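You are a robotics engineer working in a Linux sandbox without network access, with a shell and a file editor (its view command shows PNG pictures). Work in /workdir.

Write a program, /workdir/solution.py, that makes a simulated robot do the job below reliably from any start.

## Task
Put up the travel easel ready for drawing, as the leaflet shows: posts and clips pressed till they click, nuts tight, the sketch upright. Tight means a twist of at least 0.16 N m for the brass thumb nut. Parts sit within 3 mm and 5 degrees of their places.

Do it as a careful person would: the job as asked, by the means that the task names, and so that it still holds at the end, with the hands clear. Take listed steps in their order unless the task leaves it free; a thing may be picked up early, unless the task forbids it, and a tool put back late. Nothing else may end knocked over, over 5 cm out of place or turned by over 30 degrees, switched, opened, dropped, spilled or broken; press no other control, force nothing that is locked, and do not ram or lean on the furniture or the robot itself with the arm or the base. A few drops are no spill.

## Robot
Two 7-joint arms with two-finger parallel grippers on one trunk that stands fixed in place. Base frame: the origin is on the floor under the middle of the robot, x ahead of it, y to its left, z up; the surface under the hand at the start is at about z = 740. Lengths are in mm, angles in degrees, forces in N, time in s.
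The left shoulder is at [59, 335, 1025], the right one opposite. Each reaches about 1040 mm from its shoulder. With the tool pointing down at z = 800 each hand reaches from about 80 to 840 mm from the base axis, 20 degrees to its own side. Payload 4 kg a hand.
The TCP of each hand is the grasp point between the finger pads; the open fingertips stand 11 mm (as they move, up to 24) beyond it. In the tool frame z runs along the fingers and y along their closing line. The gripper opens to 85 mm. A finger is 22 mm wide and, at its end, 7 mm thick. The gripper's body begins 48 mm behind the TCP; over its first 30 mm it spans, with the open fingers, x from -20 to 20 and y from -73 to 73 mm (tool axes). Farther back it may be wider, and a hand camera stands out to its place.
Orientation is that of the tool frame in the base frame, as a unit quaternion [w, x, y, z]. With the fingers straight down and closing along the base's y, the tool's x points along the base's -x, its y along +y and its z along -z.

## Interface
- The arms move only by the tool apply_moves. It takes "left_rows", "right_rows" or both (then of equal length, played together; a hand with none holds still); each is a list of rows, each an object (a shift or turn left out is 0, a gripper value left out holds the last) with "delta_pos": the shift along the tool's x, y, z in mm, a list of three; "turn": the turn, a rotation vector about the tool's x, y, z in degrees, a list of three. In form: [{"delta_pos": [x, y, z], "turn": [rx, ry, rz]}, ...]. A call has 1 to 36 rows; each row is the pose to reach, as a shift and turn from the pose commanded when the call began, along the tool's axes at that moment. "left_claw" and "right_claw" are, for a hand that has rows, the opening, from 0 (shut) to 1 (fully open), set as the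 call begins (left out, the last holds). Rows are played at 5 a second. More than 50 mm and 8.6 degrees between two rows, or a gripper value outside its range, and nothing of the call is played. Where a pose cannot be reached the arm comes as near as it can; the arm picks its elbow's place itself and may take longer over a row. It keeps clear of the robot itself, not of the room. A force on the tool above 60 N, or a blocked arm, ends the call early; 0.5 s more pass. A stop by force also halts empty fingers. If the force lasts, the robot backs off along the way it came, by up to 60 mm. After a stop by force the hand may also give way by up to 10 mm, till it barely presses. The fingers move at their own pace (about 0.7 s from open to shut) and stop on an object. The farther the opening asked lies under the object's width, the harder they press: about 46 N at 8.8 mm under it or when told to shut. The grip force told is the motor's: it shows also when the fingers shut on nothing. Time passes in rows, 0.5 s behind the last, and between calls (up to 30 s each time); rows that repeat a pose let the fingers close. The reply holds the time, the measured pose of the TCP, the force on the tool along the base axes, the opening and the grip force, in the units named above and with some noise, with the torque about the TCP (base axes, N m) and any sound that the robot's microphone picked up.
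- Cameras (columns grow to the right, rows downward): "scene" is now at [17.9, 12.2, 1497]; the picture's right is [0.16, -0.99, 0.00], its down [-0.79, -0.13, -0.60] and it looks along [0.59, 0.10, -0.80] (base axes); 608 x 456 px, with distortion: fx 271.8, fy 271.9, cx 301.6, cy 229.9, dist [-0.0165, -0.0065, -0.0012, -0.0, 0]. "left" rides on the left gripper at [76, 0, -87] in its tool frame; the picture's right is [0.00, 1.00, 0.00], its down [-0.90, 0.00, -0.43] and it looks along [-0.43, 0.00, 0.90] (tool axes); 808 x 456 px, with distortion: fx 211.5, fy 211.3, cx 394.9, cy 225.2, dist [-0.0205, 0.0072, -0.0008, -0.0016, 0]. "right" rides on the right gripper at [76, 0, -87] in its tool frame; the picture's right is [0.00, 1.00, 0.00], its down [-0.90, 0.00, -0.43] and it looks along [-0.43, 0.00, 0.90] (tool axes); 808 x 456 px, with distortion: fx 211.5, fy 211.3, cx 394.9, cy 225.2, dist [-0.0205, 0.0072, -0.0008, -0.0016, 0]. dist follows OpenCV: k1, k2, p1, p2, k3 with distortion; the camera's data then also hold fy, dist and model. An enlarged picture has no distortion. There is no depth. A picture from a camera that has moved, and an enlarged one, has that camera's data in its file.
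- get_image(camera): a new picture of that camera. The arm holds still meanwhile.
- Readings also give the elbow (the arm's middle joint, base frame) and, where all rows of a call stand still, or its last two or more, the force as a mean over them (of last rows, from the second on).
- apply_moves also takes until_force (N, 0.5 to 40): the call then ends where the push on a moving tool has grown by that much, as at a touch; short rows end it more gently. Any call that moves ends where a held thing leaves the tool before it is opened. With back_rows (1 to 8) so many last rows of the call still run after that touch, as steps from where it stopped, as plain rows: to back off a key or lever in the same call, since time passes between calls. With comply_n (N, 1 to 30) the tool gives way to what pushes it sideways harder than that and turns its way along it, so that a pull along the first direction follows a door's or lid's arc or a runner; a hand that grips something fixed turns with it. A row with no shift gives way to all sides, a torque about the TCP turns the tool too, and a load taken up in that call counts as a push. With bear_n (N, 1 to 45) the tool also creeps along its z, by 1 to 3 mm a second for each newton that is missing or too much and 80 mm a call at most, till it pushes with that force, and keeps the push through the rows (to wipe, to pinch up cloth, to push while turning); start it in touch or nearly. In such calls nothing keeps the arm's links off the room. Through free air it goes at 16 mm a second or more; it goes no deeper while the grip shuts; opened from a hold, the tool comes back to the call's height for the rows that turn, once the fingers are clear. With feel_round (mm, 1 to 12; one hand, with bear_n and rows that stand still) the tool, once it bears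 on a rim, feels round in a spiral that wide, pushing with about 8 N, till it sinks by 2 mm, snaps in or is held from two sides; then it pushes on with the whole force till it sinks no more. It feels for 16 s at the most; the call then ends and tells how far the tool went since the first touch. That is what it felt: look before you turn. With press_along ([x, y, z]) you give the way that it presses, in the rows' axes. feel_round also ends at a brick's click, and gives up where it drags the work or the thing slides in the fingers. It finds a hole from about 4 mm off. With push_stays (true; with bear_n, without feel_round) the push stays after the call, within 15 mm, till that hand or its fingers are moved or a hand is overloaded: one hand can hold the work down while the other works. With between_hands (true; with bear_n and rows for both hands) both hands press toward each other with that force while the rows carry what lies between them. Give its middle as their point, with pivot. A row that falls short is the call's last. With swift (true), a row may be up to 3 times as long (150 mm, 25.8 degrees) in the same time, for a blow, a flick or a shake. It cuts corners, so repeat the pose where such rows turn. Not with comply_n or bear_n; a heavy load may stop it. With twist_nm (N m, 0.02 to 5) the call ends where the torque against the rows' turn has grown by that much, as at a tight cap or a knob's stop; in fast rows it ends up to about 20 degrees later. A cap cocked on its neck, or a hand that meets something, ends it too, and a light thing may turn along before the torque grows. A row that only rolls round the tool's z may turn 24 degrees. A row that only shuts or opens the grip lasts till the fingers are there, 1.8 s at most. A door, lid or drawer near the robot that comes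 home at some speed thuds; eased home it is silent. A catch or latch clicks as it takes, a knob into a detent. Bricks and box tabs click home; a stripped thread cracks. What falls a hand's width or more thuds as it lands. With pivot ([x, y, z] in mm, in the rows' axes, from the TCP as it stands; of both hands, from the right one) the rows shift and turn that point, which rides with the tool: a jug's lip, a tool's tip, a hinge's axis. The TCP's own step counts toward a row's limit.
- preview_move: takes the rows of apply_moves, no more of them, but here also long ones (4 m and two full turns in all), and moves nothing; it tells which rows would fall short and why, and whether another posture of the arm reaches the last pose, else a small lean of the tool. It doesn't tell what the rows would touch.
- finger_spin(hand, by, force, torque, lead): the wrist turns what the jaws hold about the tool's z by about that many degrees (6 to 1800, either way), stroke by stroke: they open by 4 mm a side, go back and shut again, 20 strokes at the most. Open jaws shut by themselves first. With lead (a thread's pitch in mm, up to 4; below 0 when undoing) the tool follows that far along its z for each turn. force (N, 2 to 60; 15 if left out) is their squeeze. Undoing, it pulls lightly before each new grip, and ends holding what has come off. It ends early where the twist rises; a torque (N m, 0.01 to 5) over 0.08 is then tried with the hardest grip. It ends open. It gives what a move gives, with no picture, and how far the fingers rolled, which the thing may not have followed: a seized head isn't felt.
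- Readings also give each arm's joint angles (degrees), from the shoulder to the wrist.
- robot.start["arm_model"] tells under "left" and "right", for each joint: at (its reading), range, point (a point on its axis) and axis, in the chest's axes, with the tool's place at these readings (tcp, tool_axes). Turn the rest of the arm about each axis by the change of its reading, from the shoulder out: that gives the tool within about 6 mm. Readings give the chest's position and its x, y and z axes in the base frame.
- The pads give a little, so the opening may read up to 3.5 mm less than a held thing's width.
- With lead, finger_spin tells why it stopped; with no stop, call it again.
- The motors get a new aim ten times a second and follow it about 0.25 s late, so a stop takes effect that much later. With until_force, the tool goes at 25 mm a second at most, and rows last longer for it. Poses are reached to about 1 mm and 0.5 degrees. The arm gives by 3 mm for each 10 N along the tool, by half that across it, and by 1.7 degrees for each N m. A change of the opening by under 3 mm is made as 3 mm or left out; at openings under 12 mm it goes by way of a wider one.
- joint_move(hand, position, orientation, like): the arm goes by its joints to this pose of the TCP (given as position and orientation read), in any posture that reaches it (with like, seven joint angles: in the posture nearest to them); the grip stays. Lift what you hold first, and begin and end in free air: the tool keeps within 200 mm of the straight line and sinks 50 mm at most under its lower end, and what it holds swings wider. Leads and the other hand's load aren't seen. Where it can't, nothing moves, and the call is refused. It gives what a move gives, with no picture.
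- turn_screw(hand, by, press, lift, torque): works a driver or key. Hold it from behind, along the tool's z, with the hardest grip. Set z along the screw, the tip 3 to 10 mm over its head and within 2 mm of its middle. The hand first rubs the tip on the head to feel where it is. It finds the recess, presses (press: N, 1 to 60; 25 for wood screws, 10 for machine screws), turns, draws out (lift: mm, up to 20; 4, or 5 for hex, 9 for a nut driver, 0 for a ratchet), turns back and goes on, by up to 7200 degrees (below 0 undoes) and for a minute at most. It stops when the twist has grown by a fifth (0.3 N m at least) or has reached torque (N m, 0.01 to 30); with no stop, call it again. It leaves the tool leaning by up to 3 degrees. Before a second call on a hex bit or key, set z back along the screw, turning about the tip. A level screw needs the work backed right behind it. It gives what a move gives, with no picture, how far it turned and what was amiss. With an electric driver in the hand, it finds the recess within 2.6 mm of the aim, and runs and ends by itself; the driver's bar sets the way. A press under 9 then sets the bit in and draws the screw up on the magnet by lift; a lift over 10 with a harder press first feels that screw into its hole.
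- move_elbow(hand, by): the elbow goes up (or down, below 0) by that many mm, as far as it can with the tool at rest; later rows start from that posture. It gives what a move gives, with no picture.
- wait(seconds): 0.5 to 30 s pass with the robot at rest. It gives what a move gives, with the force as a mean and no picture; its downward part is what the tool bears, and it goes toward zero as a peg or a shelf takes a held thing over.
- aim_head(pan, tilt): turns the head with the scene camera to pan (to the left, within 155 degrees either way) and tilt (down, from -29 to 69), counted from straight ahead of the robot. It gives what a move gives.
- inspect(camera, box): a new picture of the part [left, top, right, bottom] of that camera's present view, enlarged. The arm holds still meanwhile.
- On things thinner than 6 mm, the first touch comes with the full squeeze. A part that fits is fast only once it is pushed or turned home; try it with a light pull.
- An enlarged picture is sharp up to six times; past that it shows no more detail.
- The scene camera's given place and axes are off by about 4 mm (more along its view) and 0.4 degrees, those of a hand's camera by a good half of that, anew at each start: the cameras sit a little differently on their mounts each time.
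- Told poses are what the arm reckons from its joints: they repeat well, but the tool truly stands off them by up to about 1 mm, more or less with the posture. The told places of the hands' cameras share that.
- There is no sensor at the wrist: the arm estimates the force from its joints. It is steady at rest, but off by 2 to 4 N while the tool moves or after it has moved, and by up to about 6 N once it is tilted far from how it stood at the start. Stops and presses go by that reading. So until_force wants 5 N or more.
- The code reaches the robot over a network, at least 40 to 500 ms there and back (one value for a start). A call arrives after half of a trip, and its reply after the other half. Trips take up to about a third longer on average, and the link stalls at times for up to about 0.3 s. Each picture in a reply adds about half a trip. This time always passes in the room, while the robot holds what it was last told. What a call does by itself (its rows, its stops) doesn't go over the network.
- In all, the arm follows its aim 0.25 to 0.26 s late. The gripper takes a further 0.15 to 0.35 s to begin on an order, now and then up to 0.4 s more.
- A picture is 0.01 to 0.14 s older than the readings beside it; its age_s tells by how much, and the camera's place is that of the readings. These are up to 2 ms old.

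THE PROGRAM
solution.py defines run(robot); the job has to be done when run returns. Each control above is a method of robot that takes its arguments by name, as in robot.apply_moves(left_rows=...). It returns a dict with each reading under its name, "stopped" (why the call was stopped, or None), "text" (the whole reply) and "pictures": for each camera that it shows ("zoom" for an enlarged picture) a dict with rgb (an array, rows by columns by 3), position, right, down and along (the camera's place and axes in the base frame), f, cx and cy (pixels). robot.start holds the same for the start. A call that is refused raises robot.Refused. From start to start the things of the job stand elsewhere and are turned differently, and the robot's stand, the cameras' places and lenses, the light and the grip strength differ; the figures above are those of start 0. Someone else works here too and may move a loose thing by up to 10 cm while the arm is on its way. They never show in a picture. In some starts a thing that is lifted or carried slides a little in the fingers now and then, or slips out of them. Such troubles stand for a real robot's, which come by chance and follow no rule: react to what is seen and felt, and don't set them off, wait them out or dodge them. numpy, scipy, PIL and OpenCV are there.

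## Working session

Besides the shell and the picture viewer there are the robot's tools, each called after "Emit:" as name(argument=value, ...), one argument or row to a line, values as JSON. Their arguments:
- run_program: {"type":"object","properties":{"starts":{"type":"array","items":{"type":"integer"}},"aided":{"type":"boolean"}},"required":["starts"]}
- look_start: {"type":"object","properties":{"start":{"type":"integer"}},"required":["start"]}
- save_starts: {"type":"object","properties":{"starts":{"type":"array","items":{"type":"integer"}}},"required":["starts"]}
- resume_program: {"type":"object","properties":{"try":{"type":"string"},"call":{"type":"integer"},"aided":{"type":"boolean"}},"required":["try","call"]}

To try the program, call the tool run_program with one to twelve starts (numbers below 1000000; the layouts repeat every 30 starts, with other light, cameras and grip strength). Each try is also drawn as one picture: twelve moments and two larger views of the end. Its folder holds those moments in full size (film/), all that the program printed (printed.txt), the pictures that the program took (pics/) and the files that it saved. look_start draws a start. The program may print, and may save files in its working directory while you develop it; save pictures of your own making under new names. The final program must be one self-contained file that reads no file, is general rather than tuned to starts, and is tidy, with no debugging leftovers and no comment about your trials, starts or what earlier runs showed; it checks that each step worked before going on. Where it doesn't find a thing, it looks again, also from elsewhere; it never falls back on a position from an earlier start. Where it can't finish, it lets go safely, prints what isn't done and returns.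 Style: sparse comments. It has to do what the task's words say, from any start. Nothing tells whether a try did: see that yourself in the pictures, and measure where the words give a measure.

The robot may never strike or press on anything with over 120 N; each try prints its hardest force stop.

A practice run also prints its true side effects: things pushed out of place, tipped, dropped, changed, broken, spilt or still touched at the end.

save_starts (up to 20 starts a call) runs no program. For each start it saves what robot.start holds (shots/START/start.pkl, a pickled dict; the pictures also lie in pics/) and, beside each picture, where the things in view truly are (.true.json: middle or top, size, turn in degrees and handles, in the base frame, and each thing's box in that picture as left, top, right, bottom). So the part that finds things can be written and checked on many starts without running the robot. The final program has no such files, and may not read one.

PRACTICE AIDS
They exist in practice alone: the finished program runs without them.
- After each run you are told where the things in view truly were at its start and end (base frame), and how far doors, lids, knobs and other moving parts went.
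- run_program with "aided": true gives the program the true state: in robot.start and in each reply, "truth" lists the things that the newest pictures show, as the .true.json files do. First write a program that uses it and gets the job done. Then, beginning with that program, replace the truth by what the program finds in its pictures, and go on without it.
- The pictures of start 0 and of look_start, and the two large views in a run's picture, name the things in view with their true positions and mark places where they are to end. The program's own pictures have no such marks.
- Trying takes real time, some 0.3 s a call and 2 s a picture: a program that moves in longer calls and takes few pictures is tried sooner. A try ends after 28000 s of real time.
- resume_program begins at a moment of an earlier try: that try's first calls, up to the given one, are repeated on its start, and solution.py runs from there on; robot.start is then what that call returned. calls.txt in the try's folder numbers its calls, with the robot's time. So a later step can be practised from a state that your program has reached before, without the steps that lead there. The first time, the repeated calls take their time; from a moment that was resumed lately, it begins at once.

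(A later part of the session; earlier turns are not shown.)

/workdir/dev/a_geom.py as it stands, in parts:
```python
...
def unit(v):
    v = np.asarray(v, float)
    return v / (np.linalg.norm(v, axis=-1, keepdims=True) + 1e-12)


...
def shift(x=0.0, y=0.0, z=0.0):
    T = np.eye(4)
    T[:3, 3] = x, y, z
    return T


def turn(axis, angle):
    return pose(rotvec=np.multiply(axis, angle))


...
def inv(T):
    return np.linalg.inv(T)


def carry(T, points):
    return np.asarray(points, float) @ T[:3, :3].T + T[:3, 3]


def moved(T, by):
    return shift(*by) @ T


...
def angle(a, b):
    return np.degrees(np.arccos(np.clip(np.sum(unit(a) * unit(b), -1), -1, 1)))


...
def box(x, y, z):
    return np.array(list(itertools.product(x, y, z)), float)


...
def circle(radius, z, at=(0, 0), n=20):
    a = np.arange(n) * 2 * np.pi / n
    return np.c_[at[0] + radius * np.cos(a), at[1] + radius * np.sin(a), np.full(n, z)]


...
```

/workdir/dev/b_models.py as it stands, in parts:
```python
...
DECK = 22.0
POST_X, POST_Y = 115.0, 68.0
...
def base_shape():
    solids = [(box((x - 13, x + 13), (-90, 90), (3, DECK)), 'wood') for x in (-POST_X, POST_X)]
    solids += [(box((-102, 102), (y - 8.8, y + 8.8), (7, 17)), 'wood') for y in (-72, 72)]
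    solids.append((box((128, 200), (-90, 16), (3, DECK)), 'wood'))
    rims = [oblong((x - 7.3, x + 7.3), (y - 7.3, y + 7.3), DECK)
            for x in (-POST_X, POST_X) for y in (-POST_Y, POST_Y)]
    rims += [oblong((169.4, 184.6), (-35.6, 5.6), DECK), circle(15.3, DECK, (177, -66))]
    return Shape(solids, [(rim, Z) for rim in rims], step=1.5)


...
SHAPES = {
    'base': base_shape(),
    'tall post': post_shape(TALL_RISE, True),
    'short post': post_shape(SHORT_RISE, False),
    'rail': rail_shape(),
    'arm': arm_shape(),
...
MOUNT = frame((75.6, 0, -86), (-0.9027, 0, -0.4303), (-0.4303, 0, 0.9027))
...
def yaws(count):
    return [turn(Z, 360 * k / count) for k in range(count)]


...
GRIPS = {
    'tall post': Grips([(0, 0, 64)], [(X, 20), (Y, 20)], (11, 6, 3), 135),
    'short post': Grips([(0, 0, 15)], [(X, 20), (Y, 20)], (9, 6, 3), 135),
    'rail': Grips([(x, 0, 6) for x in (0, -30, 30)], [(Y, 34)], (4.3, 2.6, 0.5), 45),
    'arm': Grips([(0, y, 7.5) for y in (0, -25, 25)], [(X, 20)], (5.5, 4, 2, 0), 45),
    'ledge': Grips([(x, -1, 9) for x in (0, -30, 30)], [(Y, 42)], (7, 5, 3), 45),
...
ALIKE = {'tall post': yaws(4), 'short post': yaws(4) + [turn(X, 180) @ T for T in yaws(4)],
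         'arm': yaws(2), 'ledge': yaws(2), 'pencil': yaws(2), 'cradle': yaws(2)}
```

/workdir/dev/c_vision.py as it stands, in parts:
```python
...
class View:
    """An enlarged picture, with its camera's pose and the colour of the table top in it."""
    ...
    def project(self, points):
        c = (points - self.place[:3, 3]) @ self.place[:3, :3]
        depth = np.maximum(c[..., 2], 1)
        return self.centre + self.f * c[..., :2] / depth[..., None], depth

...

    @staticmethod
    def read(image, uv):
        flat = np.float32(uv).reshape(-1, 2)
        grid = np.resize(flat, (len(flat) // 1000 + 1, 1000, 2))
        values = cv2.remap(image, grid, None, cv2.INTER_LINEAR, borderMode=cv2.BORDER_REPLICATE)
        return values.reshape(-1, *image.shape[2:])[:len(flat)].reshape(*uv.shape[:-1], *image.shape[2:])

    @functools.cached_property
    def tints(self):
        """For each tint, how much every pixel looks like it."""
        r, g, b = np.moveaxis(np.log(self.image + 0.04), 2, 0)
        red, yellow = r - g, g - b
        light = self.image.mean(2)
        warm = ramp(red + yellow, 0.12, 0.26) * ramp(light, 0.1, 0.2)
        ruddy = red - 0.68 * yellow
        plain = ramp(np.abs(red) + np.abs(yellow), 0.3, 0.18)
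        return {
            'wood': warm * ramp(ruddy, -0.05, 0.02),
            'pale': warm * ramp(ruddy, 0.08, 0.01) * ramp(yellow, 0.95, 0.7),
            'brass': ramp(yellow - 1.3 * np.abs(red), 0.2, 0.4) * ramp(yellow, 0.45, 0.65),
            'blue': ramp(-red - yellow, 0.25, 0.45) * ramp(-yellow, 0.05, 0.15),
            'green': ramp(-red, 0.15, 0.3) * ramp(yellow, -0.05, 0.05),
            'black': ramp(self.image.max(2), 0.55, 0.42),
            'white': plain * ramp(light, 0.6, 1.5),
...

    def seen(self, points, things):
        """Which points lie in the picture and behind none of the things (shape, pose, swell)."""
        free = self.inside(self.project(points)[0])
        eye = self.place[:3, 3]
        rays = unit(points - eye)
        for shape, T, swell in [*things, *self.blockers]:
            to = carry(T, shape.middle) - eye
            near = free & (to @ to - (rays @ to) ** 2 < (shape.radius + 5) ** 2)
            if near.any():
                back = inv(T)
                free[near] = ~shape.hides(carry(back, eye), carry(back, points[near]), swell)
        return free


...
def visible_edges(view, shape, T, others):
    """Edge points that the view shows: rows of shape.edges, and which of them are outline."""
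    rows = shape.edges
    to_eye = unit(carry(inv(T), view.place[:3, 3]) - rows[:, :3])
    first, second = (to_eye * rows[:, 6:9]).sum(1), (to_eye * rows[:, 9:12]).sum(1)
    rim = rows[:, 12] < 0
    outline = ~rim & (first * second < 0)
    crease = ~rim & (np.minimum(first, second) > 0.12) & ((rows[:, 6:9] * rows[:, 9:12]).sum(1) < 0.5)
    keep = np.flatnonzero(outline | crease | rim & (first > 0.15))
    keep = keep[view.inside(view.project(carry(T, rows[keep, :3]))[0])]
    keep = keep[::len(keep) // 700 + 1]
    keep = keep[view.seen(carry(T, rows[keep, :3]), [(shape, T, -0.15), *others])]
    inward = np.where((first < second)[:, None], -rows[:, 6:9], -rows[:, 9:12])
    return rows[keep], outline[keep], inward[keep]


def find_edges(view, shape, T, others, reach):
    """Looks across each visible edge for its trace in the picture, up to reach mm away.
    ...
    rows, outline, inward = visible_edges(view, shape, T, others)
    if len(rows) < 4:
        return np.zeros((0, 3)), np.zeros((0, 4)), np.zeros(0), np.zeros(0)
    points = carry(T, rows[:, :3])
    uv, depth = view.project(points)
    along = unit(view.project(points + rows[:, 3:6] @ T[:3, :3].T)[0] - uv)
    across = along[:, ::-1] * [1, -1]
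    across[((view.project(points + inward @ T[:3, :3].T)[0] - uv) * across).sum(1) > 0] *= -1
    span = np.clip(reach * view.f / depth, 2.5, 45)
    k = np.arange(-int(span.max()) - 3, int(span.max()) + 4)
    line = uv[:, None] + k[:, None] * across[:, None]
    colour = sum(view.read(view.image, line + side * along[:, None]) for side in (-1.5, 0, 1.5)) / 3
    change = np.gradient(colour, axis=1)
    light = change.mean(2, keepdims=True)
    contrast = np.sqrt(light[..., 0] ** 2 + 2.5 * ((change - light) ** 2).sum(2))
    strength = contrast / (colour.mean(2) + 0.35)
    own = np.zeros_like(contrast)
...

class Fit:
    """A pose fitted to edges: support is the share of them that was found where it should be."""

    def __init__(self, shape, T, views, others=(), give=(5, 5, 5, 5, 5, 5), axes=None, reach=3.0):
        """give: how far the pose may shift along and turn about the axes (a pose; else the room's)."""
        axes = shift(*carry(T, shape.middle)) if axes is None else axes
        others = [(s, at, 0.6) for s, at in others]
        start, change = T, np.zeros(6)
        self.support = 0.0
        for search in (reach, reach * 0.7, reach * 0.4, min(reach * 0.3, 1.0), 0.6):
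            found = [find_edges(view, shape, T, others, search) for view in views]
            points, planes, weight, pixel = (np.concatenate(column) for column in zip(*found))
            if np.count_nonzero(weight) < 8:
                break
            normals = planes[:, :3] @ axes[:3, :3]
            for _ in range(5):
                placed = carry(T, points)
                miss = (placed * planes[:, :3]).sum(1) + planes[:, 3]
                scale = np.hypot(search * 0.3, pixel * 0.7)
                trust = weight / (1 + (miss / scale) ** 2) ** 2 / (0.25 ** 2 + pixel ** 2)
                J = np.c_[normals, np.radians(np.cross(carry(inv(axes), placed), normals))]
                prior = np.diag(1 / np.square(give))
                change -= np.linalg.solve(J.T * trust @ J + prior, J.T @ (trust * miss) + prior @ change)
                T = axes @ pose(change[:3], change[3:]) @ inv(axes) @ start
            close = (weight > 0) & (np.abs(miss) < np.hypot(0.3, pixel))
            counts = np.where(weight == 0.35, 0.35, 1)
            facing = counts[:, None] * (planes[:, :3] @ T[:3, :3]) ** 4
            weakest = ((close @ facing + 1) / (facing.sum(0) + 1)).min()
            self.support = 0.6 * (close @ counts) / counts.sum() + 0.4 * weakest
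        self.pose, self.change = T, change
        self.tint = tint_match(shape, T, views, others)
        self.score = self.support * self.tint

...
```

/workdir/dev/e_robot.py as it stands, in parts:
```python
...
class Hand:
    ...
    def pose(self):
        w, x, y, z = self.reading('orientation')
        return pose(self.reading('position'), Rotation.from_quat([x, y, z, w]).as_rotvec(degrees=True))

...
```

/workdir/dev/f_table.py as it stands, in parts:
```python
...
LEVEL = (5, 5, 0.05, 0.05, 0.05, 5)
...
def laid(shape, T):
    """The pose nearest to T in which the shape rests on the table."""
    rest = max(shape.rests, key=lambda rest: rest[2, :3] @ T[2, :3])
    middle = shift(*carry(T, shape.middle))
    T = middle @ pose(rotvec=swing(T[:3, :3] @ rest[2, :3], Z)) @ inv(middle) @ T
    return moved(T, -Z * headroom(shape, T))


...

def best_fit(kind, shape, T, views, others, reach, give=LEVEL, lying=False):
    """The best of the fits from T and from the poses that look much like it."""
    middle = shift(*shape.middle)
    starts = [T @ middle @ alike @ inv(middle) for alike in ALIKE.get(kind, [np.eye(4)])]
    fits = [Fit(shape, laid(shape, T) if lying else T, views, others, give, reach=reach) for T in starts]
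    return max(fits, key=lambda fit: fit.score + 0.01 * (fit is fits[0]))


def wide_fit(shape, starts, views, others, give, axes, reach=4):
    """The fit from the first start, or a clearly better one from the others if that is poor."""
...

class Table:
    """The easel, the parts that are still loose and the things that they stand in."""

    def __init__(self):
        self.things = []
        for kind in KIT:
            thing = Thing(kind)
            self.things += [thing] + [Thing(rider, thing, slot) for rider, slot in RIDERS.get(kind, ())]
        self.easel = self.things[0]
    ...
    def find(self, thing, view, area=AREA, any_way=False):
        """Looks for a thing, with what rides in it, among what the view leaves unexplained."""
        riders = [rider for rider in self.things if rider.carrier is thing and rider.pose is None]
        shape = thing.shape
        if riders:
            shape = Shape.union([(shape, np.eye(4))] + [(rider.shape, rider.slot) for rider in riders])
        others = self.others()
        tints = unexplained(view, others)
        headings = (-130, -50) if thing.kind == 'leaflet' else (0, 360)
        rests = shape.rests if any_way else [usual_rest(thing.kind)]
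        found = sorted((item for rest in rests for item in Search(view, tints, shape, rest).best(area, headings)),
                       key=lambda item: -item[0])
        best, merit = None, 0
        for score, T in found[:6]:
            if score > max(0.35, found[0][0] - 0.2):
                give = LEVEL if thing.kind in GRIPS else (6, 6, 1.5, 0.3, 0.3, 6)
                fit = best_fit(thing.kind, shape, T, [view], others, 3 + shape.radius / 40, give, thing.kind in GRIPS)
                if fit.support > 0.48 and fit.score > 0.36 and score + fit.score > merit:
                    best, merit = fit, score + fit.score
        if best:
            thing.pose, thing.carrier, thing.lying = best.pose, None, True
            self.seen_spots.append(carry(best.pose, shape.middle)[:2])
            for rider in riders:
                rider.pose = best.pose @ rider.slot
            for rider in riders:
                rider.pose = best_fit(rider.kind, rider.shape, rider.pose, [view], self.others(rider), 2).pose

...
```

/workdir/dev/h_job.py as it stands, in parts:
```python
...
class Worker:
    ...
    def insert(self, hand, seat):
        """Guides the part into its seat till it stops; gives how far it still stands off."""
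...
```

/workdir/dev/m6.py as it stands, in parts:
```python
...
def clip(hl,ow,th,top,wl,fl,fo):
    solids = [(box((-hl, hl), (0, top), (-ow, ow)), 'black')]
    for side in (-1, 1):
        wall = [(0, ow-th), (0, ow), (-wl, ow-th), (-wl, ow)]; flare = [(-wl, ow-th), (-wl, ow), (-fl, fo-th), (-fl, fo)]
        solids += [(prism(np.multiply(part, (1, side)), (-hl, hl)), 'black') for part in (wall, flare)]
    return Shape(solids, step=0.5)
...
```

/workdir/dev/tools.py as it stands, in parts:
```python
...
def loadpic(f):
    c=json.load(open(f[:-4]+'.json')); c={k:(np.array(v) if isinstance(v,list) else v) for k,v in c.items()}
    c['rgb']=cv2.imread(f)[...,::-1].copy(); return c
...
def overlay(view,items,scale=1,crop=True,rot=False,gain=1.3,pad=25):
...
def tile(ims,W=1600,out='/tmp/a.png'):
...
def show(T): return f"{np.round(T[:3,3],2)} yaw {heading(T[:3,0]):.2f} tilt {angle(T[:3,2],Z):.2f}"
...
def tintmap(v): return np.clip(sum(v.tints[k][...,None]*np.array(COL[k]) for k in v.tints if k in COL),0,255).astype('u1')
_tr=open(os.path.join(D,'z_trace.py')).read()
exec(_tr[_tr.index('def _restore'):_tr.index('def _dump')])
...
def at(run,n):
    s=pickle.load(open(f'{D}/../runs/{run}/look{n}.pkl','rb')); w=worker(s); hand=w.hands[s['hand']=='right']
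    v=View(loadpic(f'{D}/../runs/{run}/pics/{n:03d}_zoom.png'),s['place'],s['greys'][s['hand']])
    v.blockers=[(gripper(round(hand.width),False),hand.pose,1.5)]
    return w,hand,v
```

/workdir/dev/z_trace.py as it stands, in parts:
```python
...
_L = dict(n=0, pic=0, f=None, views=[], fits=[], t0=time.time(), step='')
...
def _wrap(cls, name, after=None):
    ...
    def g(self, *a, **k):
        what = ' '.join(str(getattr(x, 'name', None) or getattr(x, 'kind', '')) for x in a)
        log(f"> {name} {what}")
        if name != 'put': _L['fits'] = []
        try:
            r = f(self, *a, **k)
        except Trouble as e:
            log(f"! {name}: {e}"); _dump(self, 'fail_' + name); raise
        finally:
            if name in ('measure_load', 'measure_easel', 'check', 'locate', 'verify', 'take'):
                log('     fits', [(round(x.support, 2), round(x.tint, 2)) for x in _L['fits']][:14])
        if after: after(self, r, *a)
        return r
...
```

```bash
cd /workdir/runs/011_start1; grep -A30 missing log.txt | head -34; cd ../../dev; cat > /tmp/t.py <<'E'
import sys; sys.path.insert(0,'/workdir/dev')
from tools import *
w,h,v=at('011_start1',22)
th=[t for t in w.table.things if t.kind=='tall post'][0]
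others=w.table.others(th)
ims=[overlay(v,[(th.shape,th.pose)],1,crop=False)]
for r in (6,):
  for a in ALIKE['tall post']:
    f=Fit(th.shape,th.pose@a,[v],others,(5,5,.3,1.5,1.5,5),reach=r); print(r,f.support,f.tint,f.change); ims.append(overlay(v,[(th.shape,f.pose)],1))
w,h,v=at('011_start1',19)
f=Fit(w.easel.shape,laid(w.easel.shape,w.easel.pose),[v],w.table.others(w.easel),LEVEL,reach=14);print(f.support,show(f.pose))
f=Fit(w.easel.shape,f.pose,[v],w.table.others(w.easel),LEVEL);print(f.support,show(f.pose),carry(f.pose,[36,0,0]))
ims.append(overlay(v,[(w.easel.shape,f.pose)],1))
tile(ims)
E
python3 /tmp/t.py
```

```text
missing []
   base [649. 101. 753.] -83
   leaflet [895.   5. 877.] -90
   rack [594. 502. 751.] -7
   board [598. 532. 822.] -8
   pad [591. 478. 817.] -8
   holder [ 632. -193.  751.] -14
   tall post [ 608. -186.  804.] -16
   tall post [ 656. -198.  805.] -105
   cradle [496. 160. 748.] -103
   pencil [495. 156. 755.] -103
   ledge [713. 392. 752.] -5
   rail [629. 315. 746.] 0
   arm [ 617. -362.  762.] -157
   arm [ 655. -103.  762.] -91
   bottle [ 448. -166.  776.] 104
   eraser [ 441. -296.  753.] -64
   nut [426. -91. 746.] -136
   nut [497. -76. 746.] 90
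   short post [427. -14. 750.] 167
   short post [ 504. -306.  750.] 78
   clip [ 703. -397.  753.] 83
   clip [ 742. -294.  753.] 84
=== step 0 the left tall post call 19 real 58
> put the left tall post
   plan tall post at [ 608. -187.  761.] cost 0.4 0.1s [(0, 1, 'L', 15, 0.4, 0.1)]
   plan tall post at [ 656. -198.  761.] cost 2.5 0.1s [(0, 14, 'R', 0, 0.0, 0.0), (14, 1, 'L', 0, 0.0, 0.0)]
> take left tall post  
   #20 preview_move {'left_rows': 13}
   #21 apply_moves {'left_rows': 14, 'left_claw': 1.0} t60 p[586.3, -178.8, 906.1] F[-0.1, -1.1, 1.3] w85.2 g0.1 j7 -26.5
! take: the tall post is not where it wasTraceback (most recent call last):
  File "/tmp/t.py", line 3, in <module>
    w,h,v=at('011_start1',22)
          ~~^^^^^^^^^^^^^^^^^
  File "/workdir/dev/tools.py", line 46, in at
    v=View(loadpic(f'{D}/../runs/{run}/pics/{n:03d}_zoom.png'),s['place'],s['greys'][s['hand']])
           ~~~~~~~^^^^^^^^^^^^^^^^^^^^^^^^^^^^^^^^^^^^^^^^^^^^
  File "/workdir/dev/tools.py", line 7, in loadpic
    c=json.load(open(f[:-4]+'.json')); c={k:(np.array(v) if isinstance(v,list) else v) for k,v in c.items()}
                ~~~~^^^^^^^^^^^^^^^^
FileNotFoundError: [Errno 2] No such file or directory: '/workdir/dev/../runs/011_start1/pics/022_zoom.json'
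```

View /tmp/a.png

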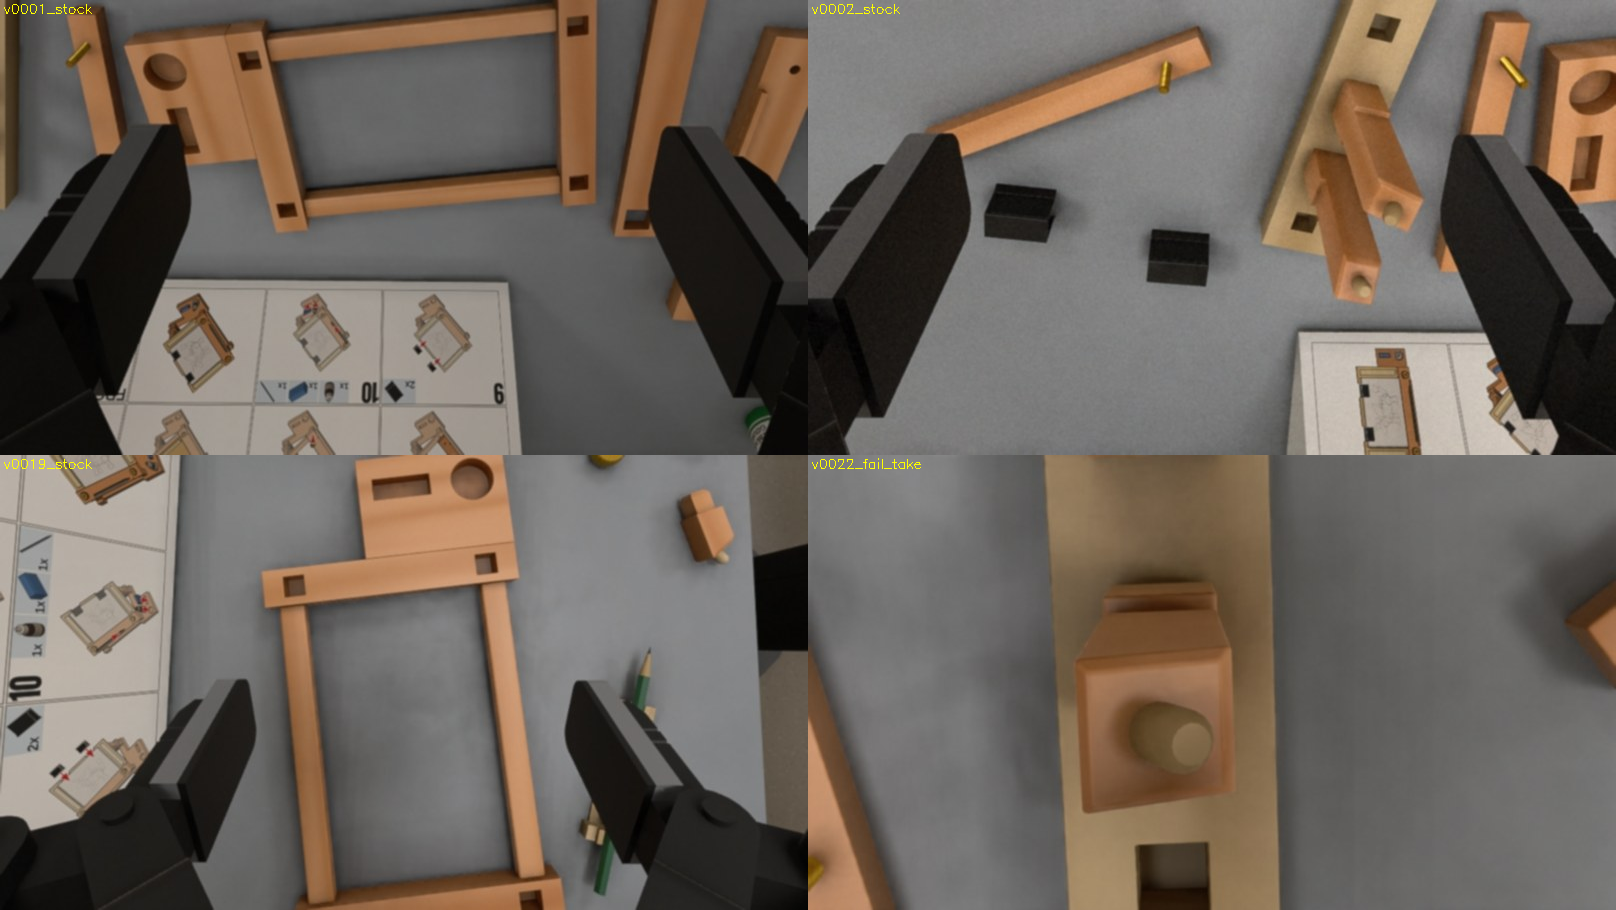

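```bash
cd /workdir/runs/011_start1; ls pics | tr '\n' ' '; tail -8 calls.txt; grep -n "gripper(round(self.width)" ../../dev/e_robot.py; tail -5 log.txt | head -3; grep -n "fits" log.txt
```

```text
000_left.json 000_left.png 000_right.json 000_right.png 000_scene.json 000_scene.png 001_zoom.json 001_zoom.png 002_zoom.json 002_zoom.png 012_zoom.json 012_zoom.png 013_zoom.json 013_zoom.png 014_zoom.json 014_zoom.png 016_zoom.json 016_zoom.png 017_zoom.json 017_zoom.png 018_zoom.json 018_zoom.png 024_zoom.json 024_zoom.png 027_zoom.json 027_zoom.png 15 20.4 s inspect
16 48.8 s preview_move
17 53.8 s apply_moves
18 55.0 s apply_moves
19 55.2 s inspect
20 56.2 s preview_move
21 59.8 s apply_moves
22 60.1 s inspect
138:        view.blockers = [(gripper(round(self.width), False), self.pose, 1.5)]
    r = f(self, *a, **k)
  File "solution.py", line 1296, in take
    raise Trouble(f'the {thing.kind} is not where it was')
42:     fits [(np.float64(0.5), 0.67), (np.float64(0.37), 0.67), (np.float64(0.43), 0.76), (np.float64(0.25), 0.64), (np.float64(0.47), 0.69), (np.float64(0.48), 0.54), (np.float64(0.4), 0.95), (np.float64(0.41), 0.6), (np.float64(0.06), 0.44), (np.float64(0.5), 0.66), (np.float64(0.3), 0.39), (np.float64(0.15), 0.56), (np.float64(0.11), 0.26)]
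```

```bash
cd /workdir/dev; python3 - <<'E'
s=open('tools.py').read()
s=s.replace("""    v=View(loadpic(f'{D}/../runs/{run}/pics/{n:03d}_zoom.png'),""","""    v=View(loadpic(picfile(run,n)),""")
s+='''def picfile(run,n):
    calls=[int(l.split()[0]) for l in open(f'{D}/../runs/{run}/calls.txt') if l.split()[-1]=='inspect']
    files=sorted(glob.glob(f'{D}/../runs/{run}/pics/*_zoom.png'),key=lambda f:int(os.path.basename(f).split('_')[0]))
    return files[calls.index(n)-len(calls)]
'''
open('tools.py','w').write(s)
s=open('z_trace.py').read()
s=s.replace("[(round(x.support, 2), round(x.tint, 2)) for x in _L['fits']][:14]","' '.join(f'{x.support:.2f}/{x.tint:.2f}' for x in _L['fits'][:14])")
open('z_trace.py','w').write(s)
E
python3 /tmp/t.py
```

```text
6 0.49568870852373503 0.6651275157928467 [-0.72 -1.13  0.03 -4.07 -0.49  2.52]
6 0.3704761125122953 0.6650727391242981 [ 0.12  0.87  0.04 -1.12  0.38  0.89]
6 0.42644074647086594 0.7577224373817444 [-2.43 -0.69  0.05 -3.52  1.55  2.46]
6 0.25041108394061506 0.6427422761917114 [ 1.15  0.75 -0.01 -0.96  0.3   3.12]
0.4814411291277644 [644.64 142.99 737.02] yaw -82.79 tilt 0.01
0.48033562990547285 [644.58 142.98 737.03] yaw -82.79 tilt 0.02 [649.1  107.26 737.04]
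```

View /tmp/a.png

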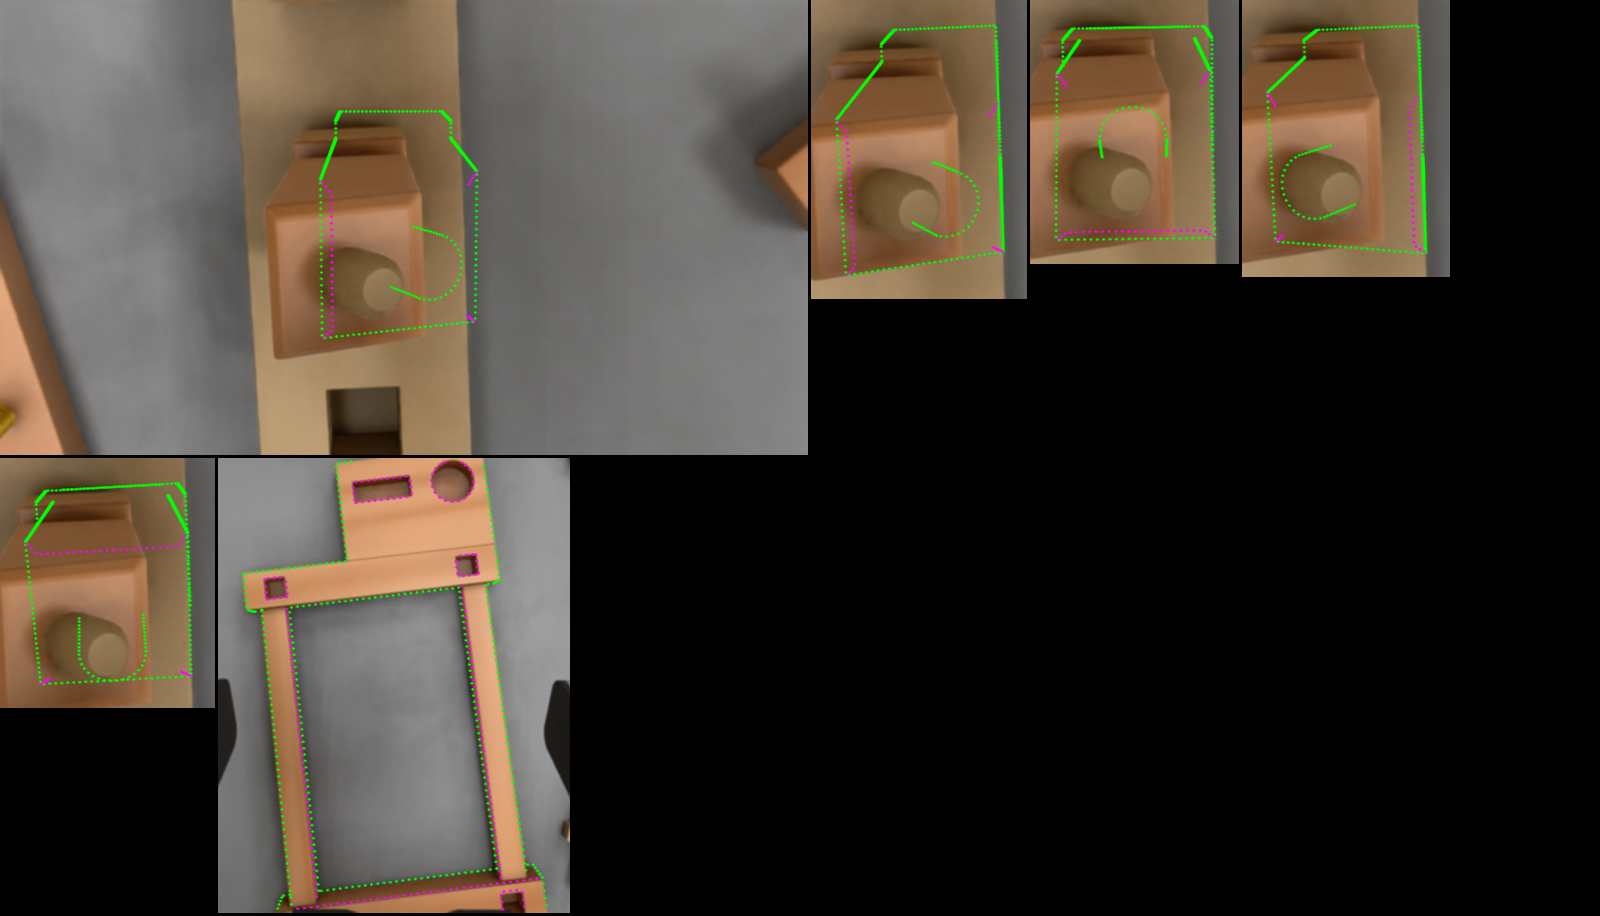

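```bash
cd /workdir/dev; python3 - <<'E'
s=open('b_models.py').read()
s=s.replace("""    solids.append((box((128, 200), (-90, 16), (3, DECK)), 'wood'))
""","""    solids += [(box((x - 1, x + 1), (-70, 70), (0, 3)), None) for x in (-POST_X, POST_X)]
    solids.append((box((128, 200), (-90, 16), (3, DECK)), 'wood'))
""")
open('b_models.py','w').write(s)
s=open('c_vision.py').read()
s=s.replace('''    def seen(self, points, things):''','''    @functools.cached_property
    def grain(self):
        """The edges in the picture, as vectors of up to unit length at twice their angle."""
        scale = 8 * (self.image.mean(2, keepdims=True) + 0.35)
        u, v = (cv2.Sobel(self.image, -1, *order) / scale for order in ((1, 0), (0, 1)))
        u, v = (1.6 * change - 0.6 * change.mean(2, keepdims=True) for change in (u, v))
        return np.dstack([(u * u - v * v).sum(2), (2 * u * v).sum(2)]) / ((u * u + v * v).sum(2, keepdims=True) + 1e-3)

    def seen(self, points, things):''')
s=s.replace('''class Fit:
''','''def sweep(view, shape, T, others, spans, axes, count=3):
    """The poses round T at which the view's edges run most like the shape's; spans as a fit's give."""
    rows = visible_edges(view, shape, T, others)[0]
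    if len(rows) < 8:
        return []
    rows = rows[::len(rows) // 160 + 1]
    points = carry(T, rows[:, :3])
    uv, depth = view.project(points)
    u, v = unit(view.project(points + rows[:, 3:6] @ T[:3, :3].T)[0] - uv).T
    points = carry(inv(axes), points)
    steps = np.repeat([1.5, np.degrees(1.5 / np.linalg.norm(points - points.mean(0), axis=1).max())], 3)
    counts = np.minimum(np.round(np.divide(spans, steps)), [14, 14, 14, 6, 6, 6]).astype(int)
    cells = np.array(list(itertools.product(*(range(-n, n + 1) for n in counts))))
    changes = cells * np.divide(spans, np.maximum(counts, 1))
    turns = Rotation.from_rotvec(changes[:, 3:], degrees=True).as_matrix()
    placed = carry(axes, points @ turns.transpose(0, 2, 1) + changes[:, None, :3])
    grain = cv2.GaussianBlur(view.grain, (0, 0), max(0.8 * view.f / np.median(depth), 0.8))
    scores = np.maximum((view.read(grain, view.project(placed)[0]) * np.c_[v * v - u * u, -2 * u * v]).sum(2), 0)
    scores, poses = np.sqrt(scores + 0.02).mean(1), []
    for _ in range(count):
        best = scores.argmax()
        poses.append(axes @ pose(changes[best, :3], changes[best, 3:]) @ inv(axes) @ T)
        scores[np.abs(cells - cells[best])[:, :3].max(1) < 3] = 0
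    return poses


class Fit:
''')
open('c_vision.py','w').write(s)
s=open('f_table.py').read()
a=s.index('def best_fit'); b=s.index('class Table')
s=s[:a]+'''def wide_fit(shape, T, view, others, give, spans=None, axes=None, reach=3.0):
    """The fit from T, or a clearly better one from farther round it."""
    axes = shift(*carry(T, shape.middle)) if axes is None else axes
    best = Fit(shape, T, [view], others, give, axes, reach)
    if spans and best.support < 0.9:
        for start in sweep(view, shape, T, [(s, at, 0.6) for s, at in others], spans, axes):
            fit = Fit(shape, start, [view], others, give, moved(axes, carry(start @ inv(T), axes[:3, 3]) - axes[:3, 3]), 2)
            best = fit if fit.score > best.score + 0.03 else best
    return best


def best_fit(kind, shape, T, view, others, give=LEVEL, spans=None, reach=3.0, lying=False):
    """The best of the fits from T and from the poses that look much like it."""
    middle = shift(*shape.middle)
    starts = [T @ middle @ alike @ inv(middle) for alike in ALIKE.get(kind, [np.eye(4)])]
    fits = [wide_fit(shape, laid(shape, T) if lying else T, view, others, give, spans, reach=reach) for T in starts]
    return max(fits, key=lambda fit: fit.score + 0.01 * (fit is fits[0]))


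'''+s[b:]
s=s.replace("best_fit(thing.kind, shape, T, [view], others, 3 + shape.radius / 40, give, thing.kind in GRIPS)","best_fit(thing.kind, shape, T, view, others, give, None, 3 + shape.radius / 40, thing.kind in GRIPS)")
s=s.replace("best_fit(rider.kind, rider.shape, rider.pose, [view], self.others(rider), 2).pose","best_fit(rider.kind, rider.shape, rider.pose, view, self.others(rider), reach=2).pose")
open('f_table.py','w').write(s)
E
cat > /tmp/t.py <<'E'
import sys; sys.path.insert(0,'/workdir/dev')
from tools import *
import time
w,h,v=at('011_start1',22)
th=[t for t in w.table.things if t.kind=='tall post'][0]
others=w.table.others(th)
ims=[]
rng=np.random.default_rng(0)
for k in range(6):
    t=time.time(); T=moved(th.pose,np.r_[rng.uniform(-7,7,2),0])@turn(Z,90*k+rng.uniform(-5,5))
    f=best_fit('tall post',th.shape,T,v,others,(5,5,.3,1.5,1.5,5),(16,16,0,0,0,8)); print(round(time.time()-t,1),f.support,f.tint,show(f.pose)); ims.append(overlay(v,[(th.shape,f.pose)],1))
w,h,v=at('011_start1',19)
f=wide_fit(w.easel.shape,laid(w.easel.shape,w.easel.pose),v,w.table.others(w.easel),LEVEL,(16,16,0,0,0,2));print(f.support,show(f.pose),carry(f.pose,[36,0,0]))
ims.append(overlay(v,[(w.easel.shape,f.pose)],1.5))
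f=Fit(w.easel.shape,f.pose,[v],w.table.others(w.easel));print(f.support,show(f.pose),carry(f.pose,[36,0,0]))
tile(ims)
E
python3 /tmp/t.py
```

```text
0.8 0.6179456949615946 0.9228190779685974 [ 606.86 -178.63  760.33] yaw -13.38 tilt 0.18
0.6 0.6172139467511794 0.9226506948471069 [ 606.86 -178.64  760.33] yaw -13.35 tilt 0.18
0.6 0.6177109502748228 0.9226217269897461 [ 606.86 -178.63  760.32] yaw -13.41 tilt 0.18
0.6 0.6170915948720737 0.9225510358810425 [ 606.86 -178.63  760.33] yaw -13.37 tilt 0.18
0.6 0.572779610332575 0.8620893955230713 [ 605.03 -178.73  760.7 ] yaw -13.29 tilt 2.38
0.6 0.6105431415860181 0.9237971901893616 [ 606.86 -178.61  760.32] yaw -13.49 tilt 0.18
0.698004575050263 [645.02 143.67 739.96] yaw -82.87 tilt 0.01 [649.49 107.94 739.97]
0.7427603757656249 [644.99 143.45 738.94] yaw -82.87 tilt 0.08 [649.46 107.73 738.92]
```

View /tmp/a.png

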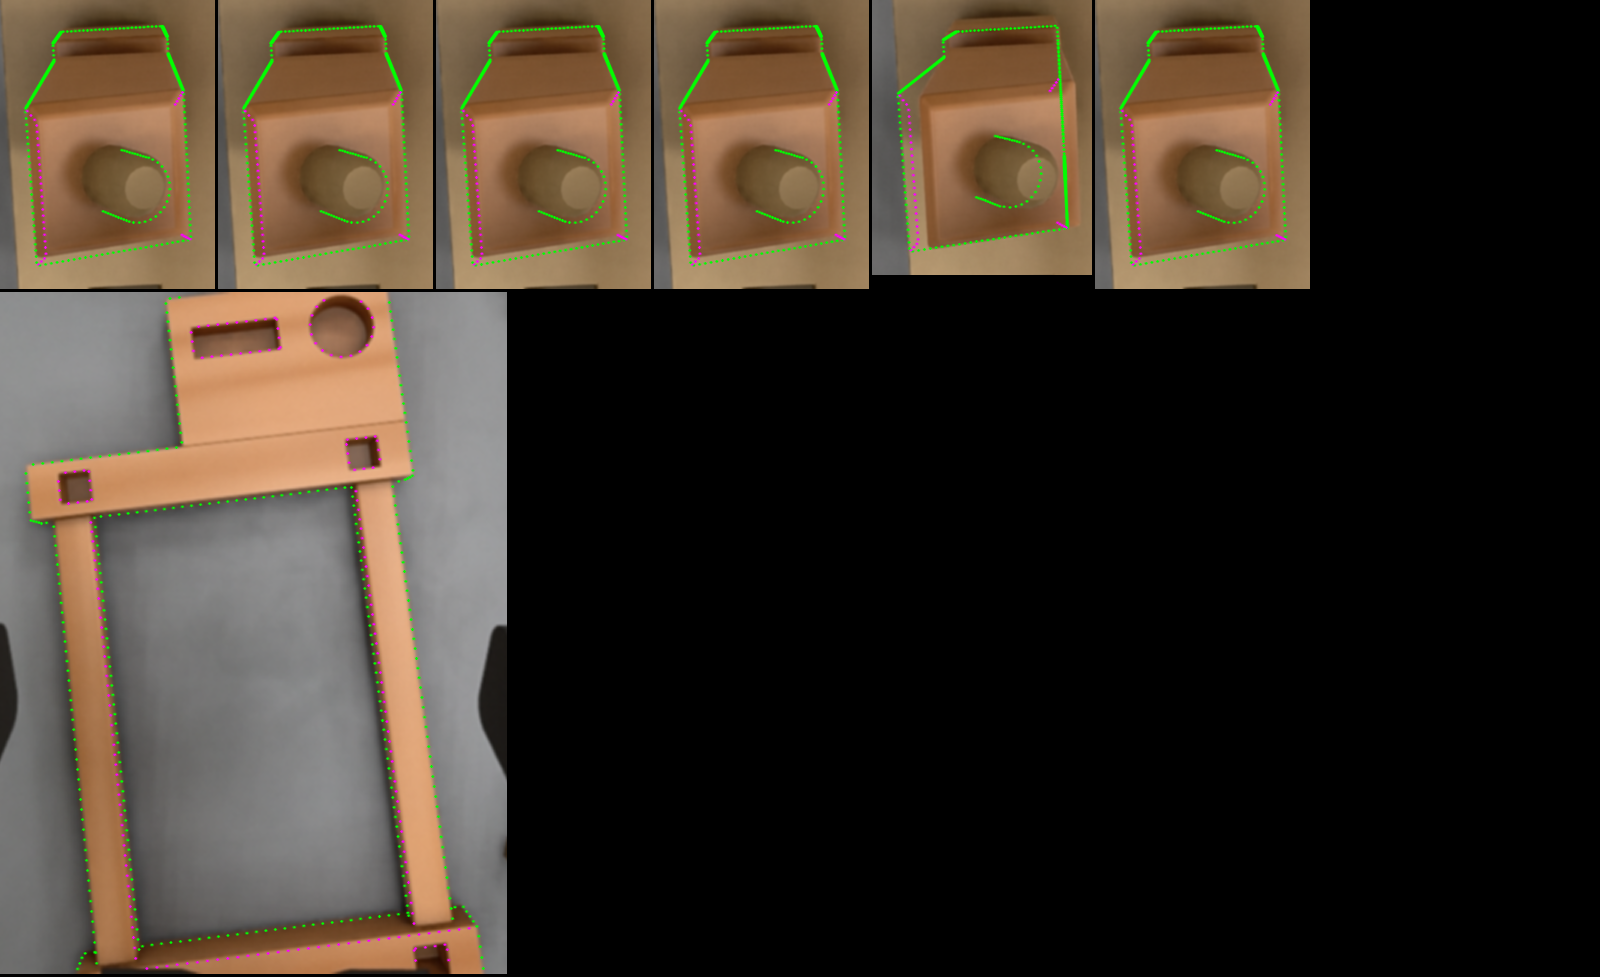

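```bash
cd /workdir/dev; cat >> tools.py <<'E'
def resid(view,shape,T,others=(),scale=2,reach=0.6,pad=20,gain=1.3):
    im=cv2.resize(np.clip(view.image*120*gain,0,255).astype('u1')[...,::-1],None,fx=scale,fy=scale,interpolation=cv2.INTER_CUBIC)
    pts,planes,weight,pixel=find_edges(view,shape,T,[(s,a,0.6) for s,a in others],reach)
    P=carry(T,pts); miss=(P*planes[:,:3]).sum(1)+planes[:,3]; uv=(view.project(P)[0]+.5)*scale-.5
    for p,m,w,px in zip(uv,miss,weight,pixel):
        c=(255,0,0) if w==0 else (0,255,0) if abs(m)<np.hypot(.3,px) else (0,0,255)
        cv2.circle(im,tuple((p*16).astype(int)),20 if w!=0.35 else 12,c,-1,cv2.LINE_AA,4)
    a=np.maximum(uv.min(0)-pad,0).astype(int); b=(uv.max(0)+pad).astype(int); return im[a[1]:b[1],a[0]:b[0]]
E
cat > /tmp/t.py <<'E'
import sys; sys.path.insert(0,'/workdir/dev')
from tools import *
w,h,v=at('011_start1',22)
th=[t for t in w.table.things if t.kind=='tall post'][0]
others=w.table.others(th)
f=best_fit('tall post',th.shape,th.pose,v,others,(5,5,.3,1.5,1.5,5),(16,16,0,0,0,8)); ims=[resid(v,th.shape,f.pose,others,3)]
print(v.f, h.mount, MOUNT)
w,h,v=at('011_start1',19)
f=wide_fit(w.easel.shape,laid(w.easel.shape,w.easel.pose),v,w.table.others(w.easel),LEVEL,(16,16,0,0,0,2))
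ims.append(resid(v,w.easel.shape,f.pose,[],2.4))
tile(ims)
E
python3 /tmp/t.py
```

```text
1261.1 [[  0.    -0.9   -0.43  75.39]
 [  1.     0.     0.    -3.33]
 [  0.    -0.43   0.9  -88.07]
 [  0.     0.     0.     1.  ]] [[  0.    -0.9   -0.43  75.6 ]
 [  1.     0.     0.     0.  ]
 [  0.    -0.43   0.9  -86.  ]
 [  0.     0.     0.     1.  ]]
```

View /tmp/a.png

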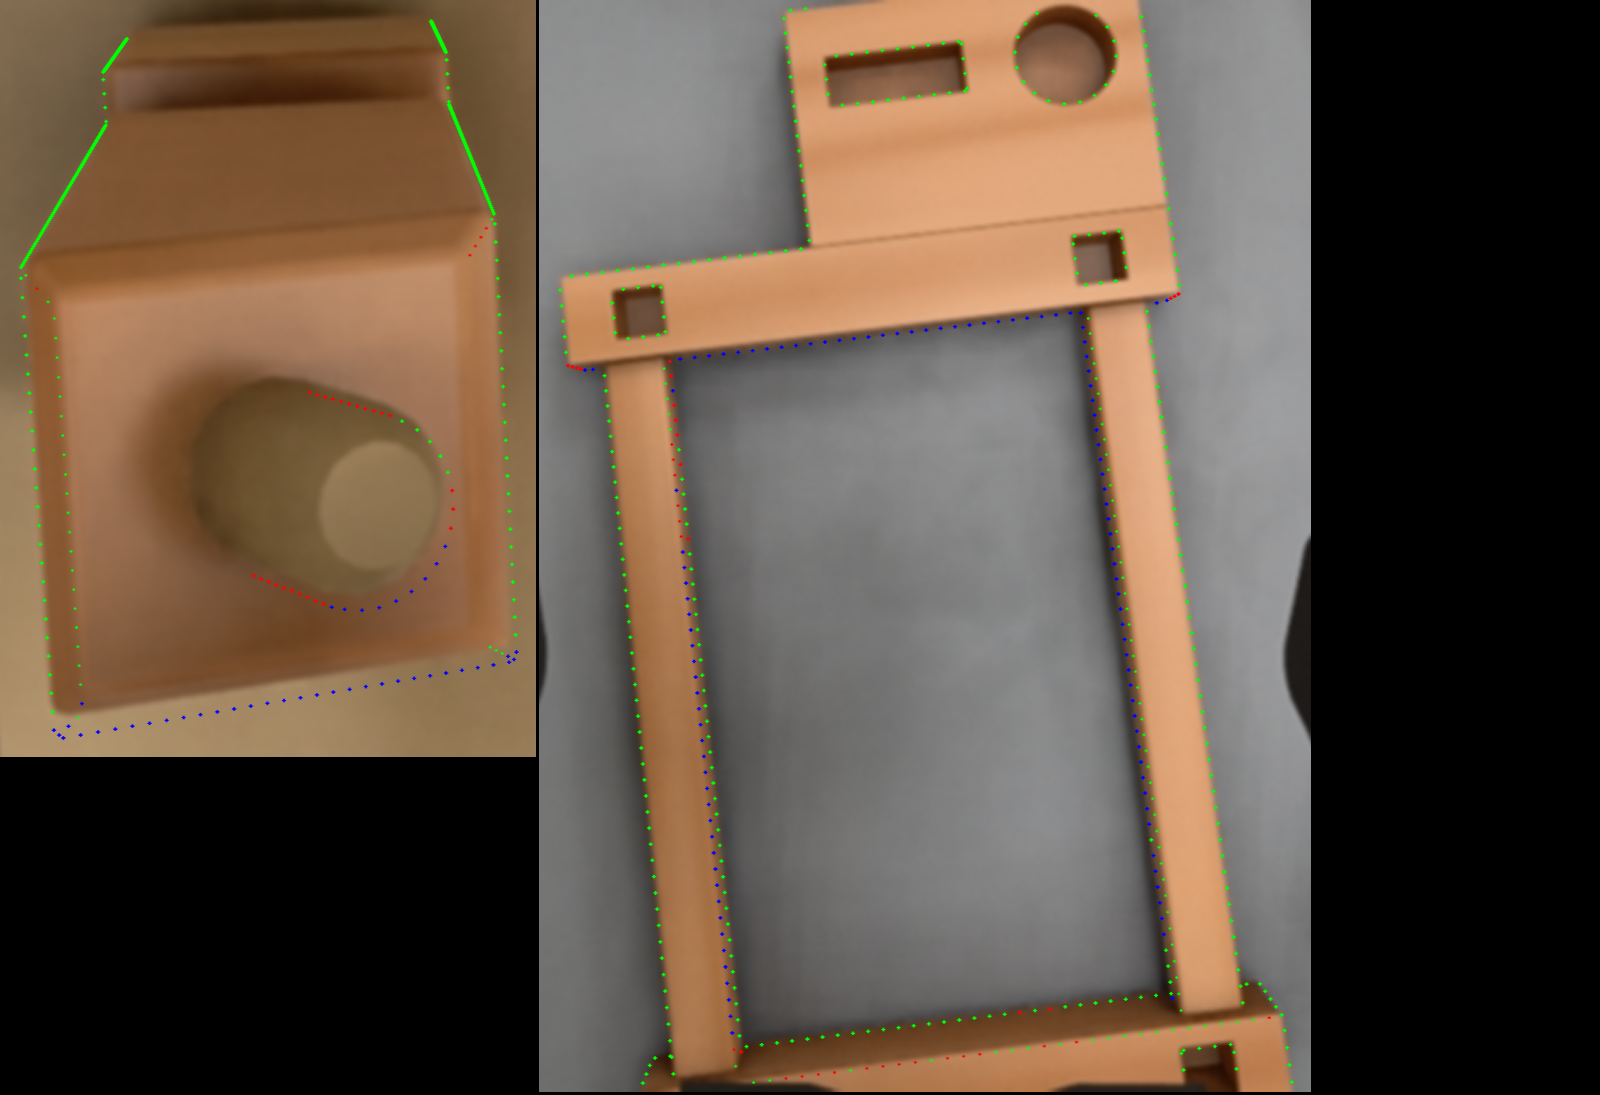

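```bash
cd /workdir/dev; python3 - <<'E'
s=open('c_vision.py').read()
s=s.replace("""    keep = keep[::len(keep) // 700 + 1]
""","""    length = np.cumsum(np.linalg.norm(np.cross(to_eye[keep], rows[keep, 3:6]), axis=1)) * min(700 / (len(keep) + 1), 1)
    keep = keep[np.diff(np.floor(length), prepend=-1) > 0]
""")
s=s.replace("for search in (reach, reach * 0.7, reach * 0.4, min(reach * 0.3, 1.0), 0.6):","for search in (reach, reach * 0.7, max(reach * 0.4, 1.5), 1.2, 0.9):")
s=s.replace("(np.abs(miss) < np.hypot(0.3, pixel))","(np.abs(miss) < np.hypot(0.4, 1.2 * pixel))")
s=s.replace("span = np.clip(reach * view.f / depth, 2.5, 45)","span = np.clip(reach * view.f / depth, 3.0, 45)")
open('c_vision.py','w').write(s)
s=open('tools.py').read()
s=s.replace("reach=0.6,pad=20","reach=0.9,pad=20").replace("np.hypot(.3,px)","np.hypot(.4,1.2*px)")
open('tools.py','w').write(s)
E
cat > /tmp/t.py <<'E'
import sys; sys.path.insert(0,'/workdir/dev')
from tools import *
import time
w,h,v=at('011_start1',22)
th=[t for t in w.table.things if t.kind=='tall post'][0]
others=[o for o in w.table.others(th) if o[0] is not SHAPES['holder']]
ims=[]
rng=np.random.default_rng(0)
for k in range(8):
    t=time.time(); T=moved(th.pose,np.r_[rng.uniform(-7,7,2),0])@turn(Z,90*k+rng.uniform(-5,5))
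    f=best_fit('tall post',th.shape,T,v,others,(5,5,1,1.5,1.5,5),(16,16,0,0,0,8)); print(round(time.time()-t,1),f.support,f.tint,show(f.pose))
ims.append(resid(v,th.shape,f.pose,others,3))
for a in yaws(4):
    g=wide_fit(th.shape,f.pose@a,v,others,(5,5,1,1.5,1.5,5),(16,16,0,0,0,8)); print(g.support,g.tint)
w,h,v=at('011_start1',19)
f=wide_fit(w.easel.shape,laid(w.easel.shape,w.easel.pose),v,w.table.others(w.easel),LEVEL,(16,16,0,0,0,2));print(f.support,show(f.pose),carry(f.pose,[36,0,0]))
ims.append(resid(v,w.easel.shape,f.pose,[],2))
tile(ims)
E
python3 /tmp/t.py
```

```text
0.7 0.9917670762548554 0.9763267636299133 [ 607.15 -178.71  758.05] yaw -14.03 tilt 0.10
0.5 0.9917668852583712 0.9762774109840393 [ 607.15 -178.71  758.05] yaw -14.03 tilt 0.10
0.5 0.9941376808254999 0.9763515591621399 [ 607.15 -178.71  758.05] yaw -14.03 tilt 0.10
0.5 0.991766759666013 0.9763599038124084 [ 607.15 -178.71  758.05] yaw -14.03 tilt 0.10
0.5 0.9941376721006441 0.9763655662536621 [ 607.15 -178.71  758.05] yaw -14.04 tilt 0.10
0.5 0.9941377240588979 0.9763540625572205 [ 607.15 -178.71  758.05] yaw -14.04 tilt 0.10
0.5 0.9917667197825369 0.9763410091400146 [ 607.15 -178.71  758.05] yaw -14.03 tilt 0.10
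0.5 0.9917673415814056 0.9763420820236206 [ 607.15 -178.71  758.05] yaw -14.02 tilt 0.10
0.9873959292980132 0.9784643054008484
0.6836442301178228 0.8320633172988892
0.639253423638612 0.8240373730659485
0.689211223943613 0.8217143416404724
0.7553924246881956 [645.01 143.61 739.95] yaw -82.86 tilt 0.02 [649.48 107.89 739.96]
```

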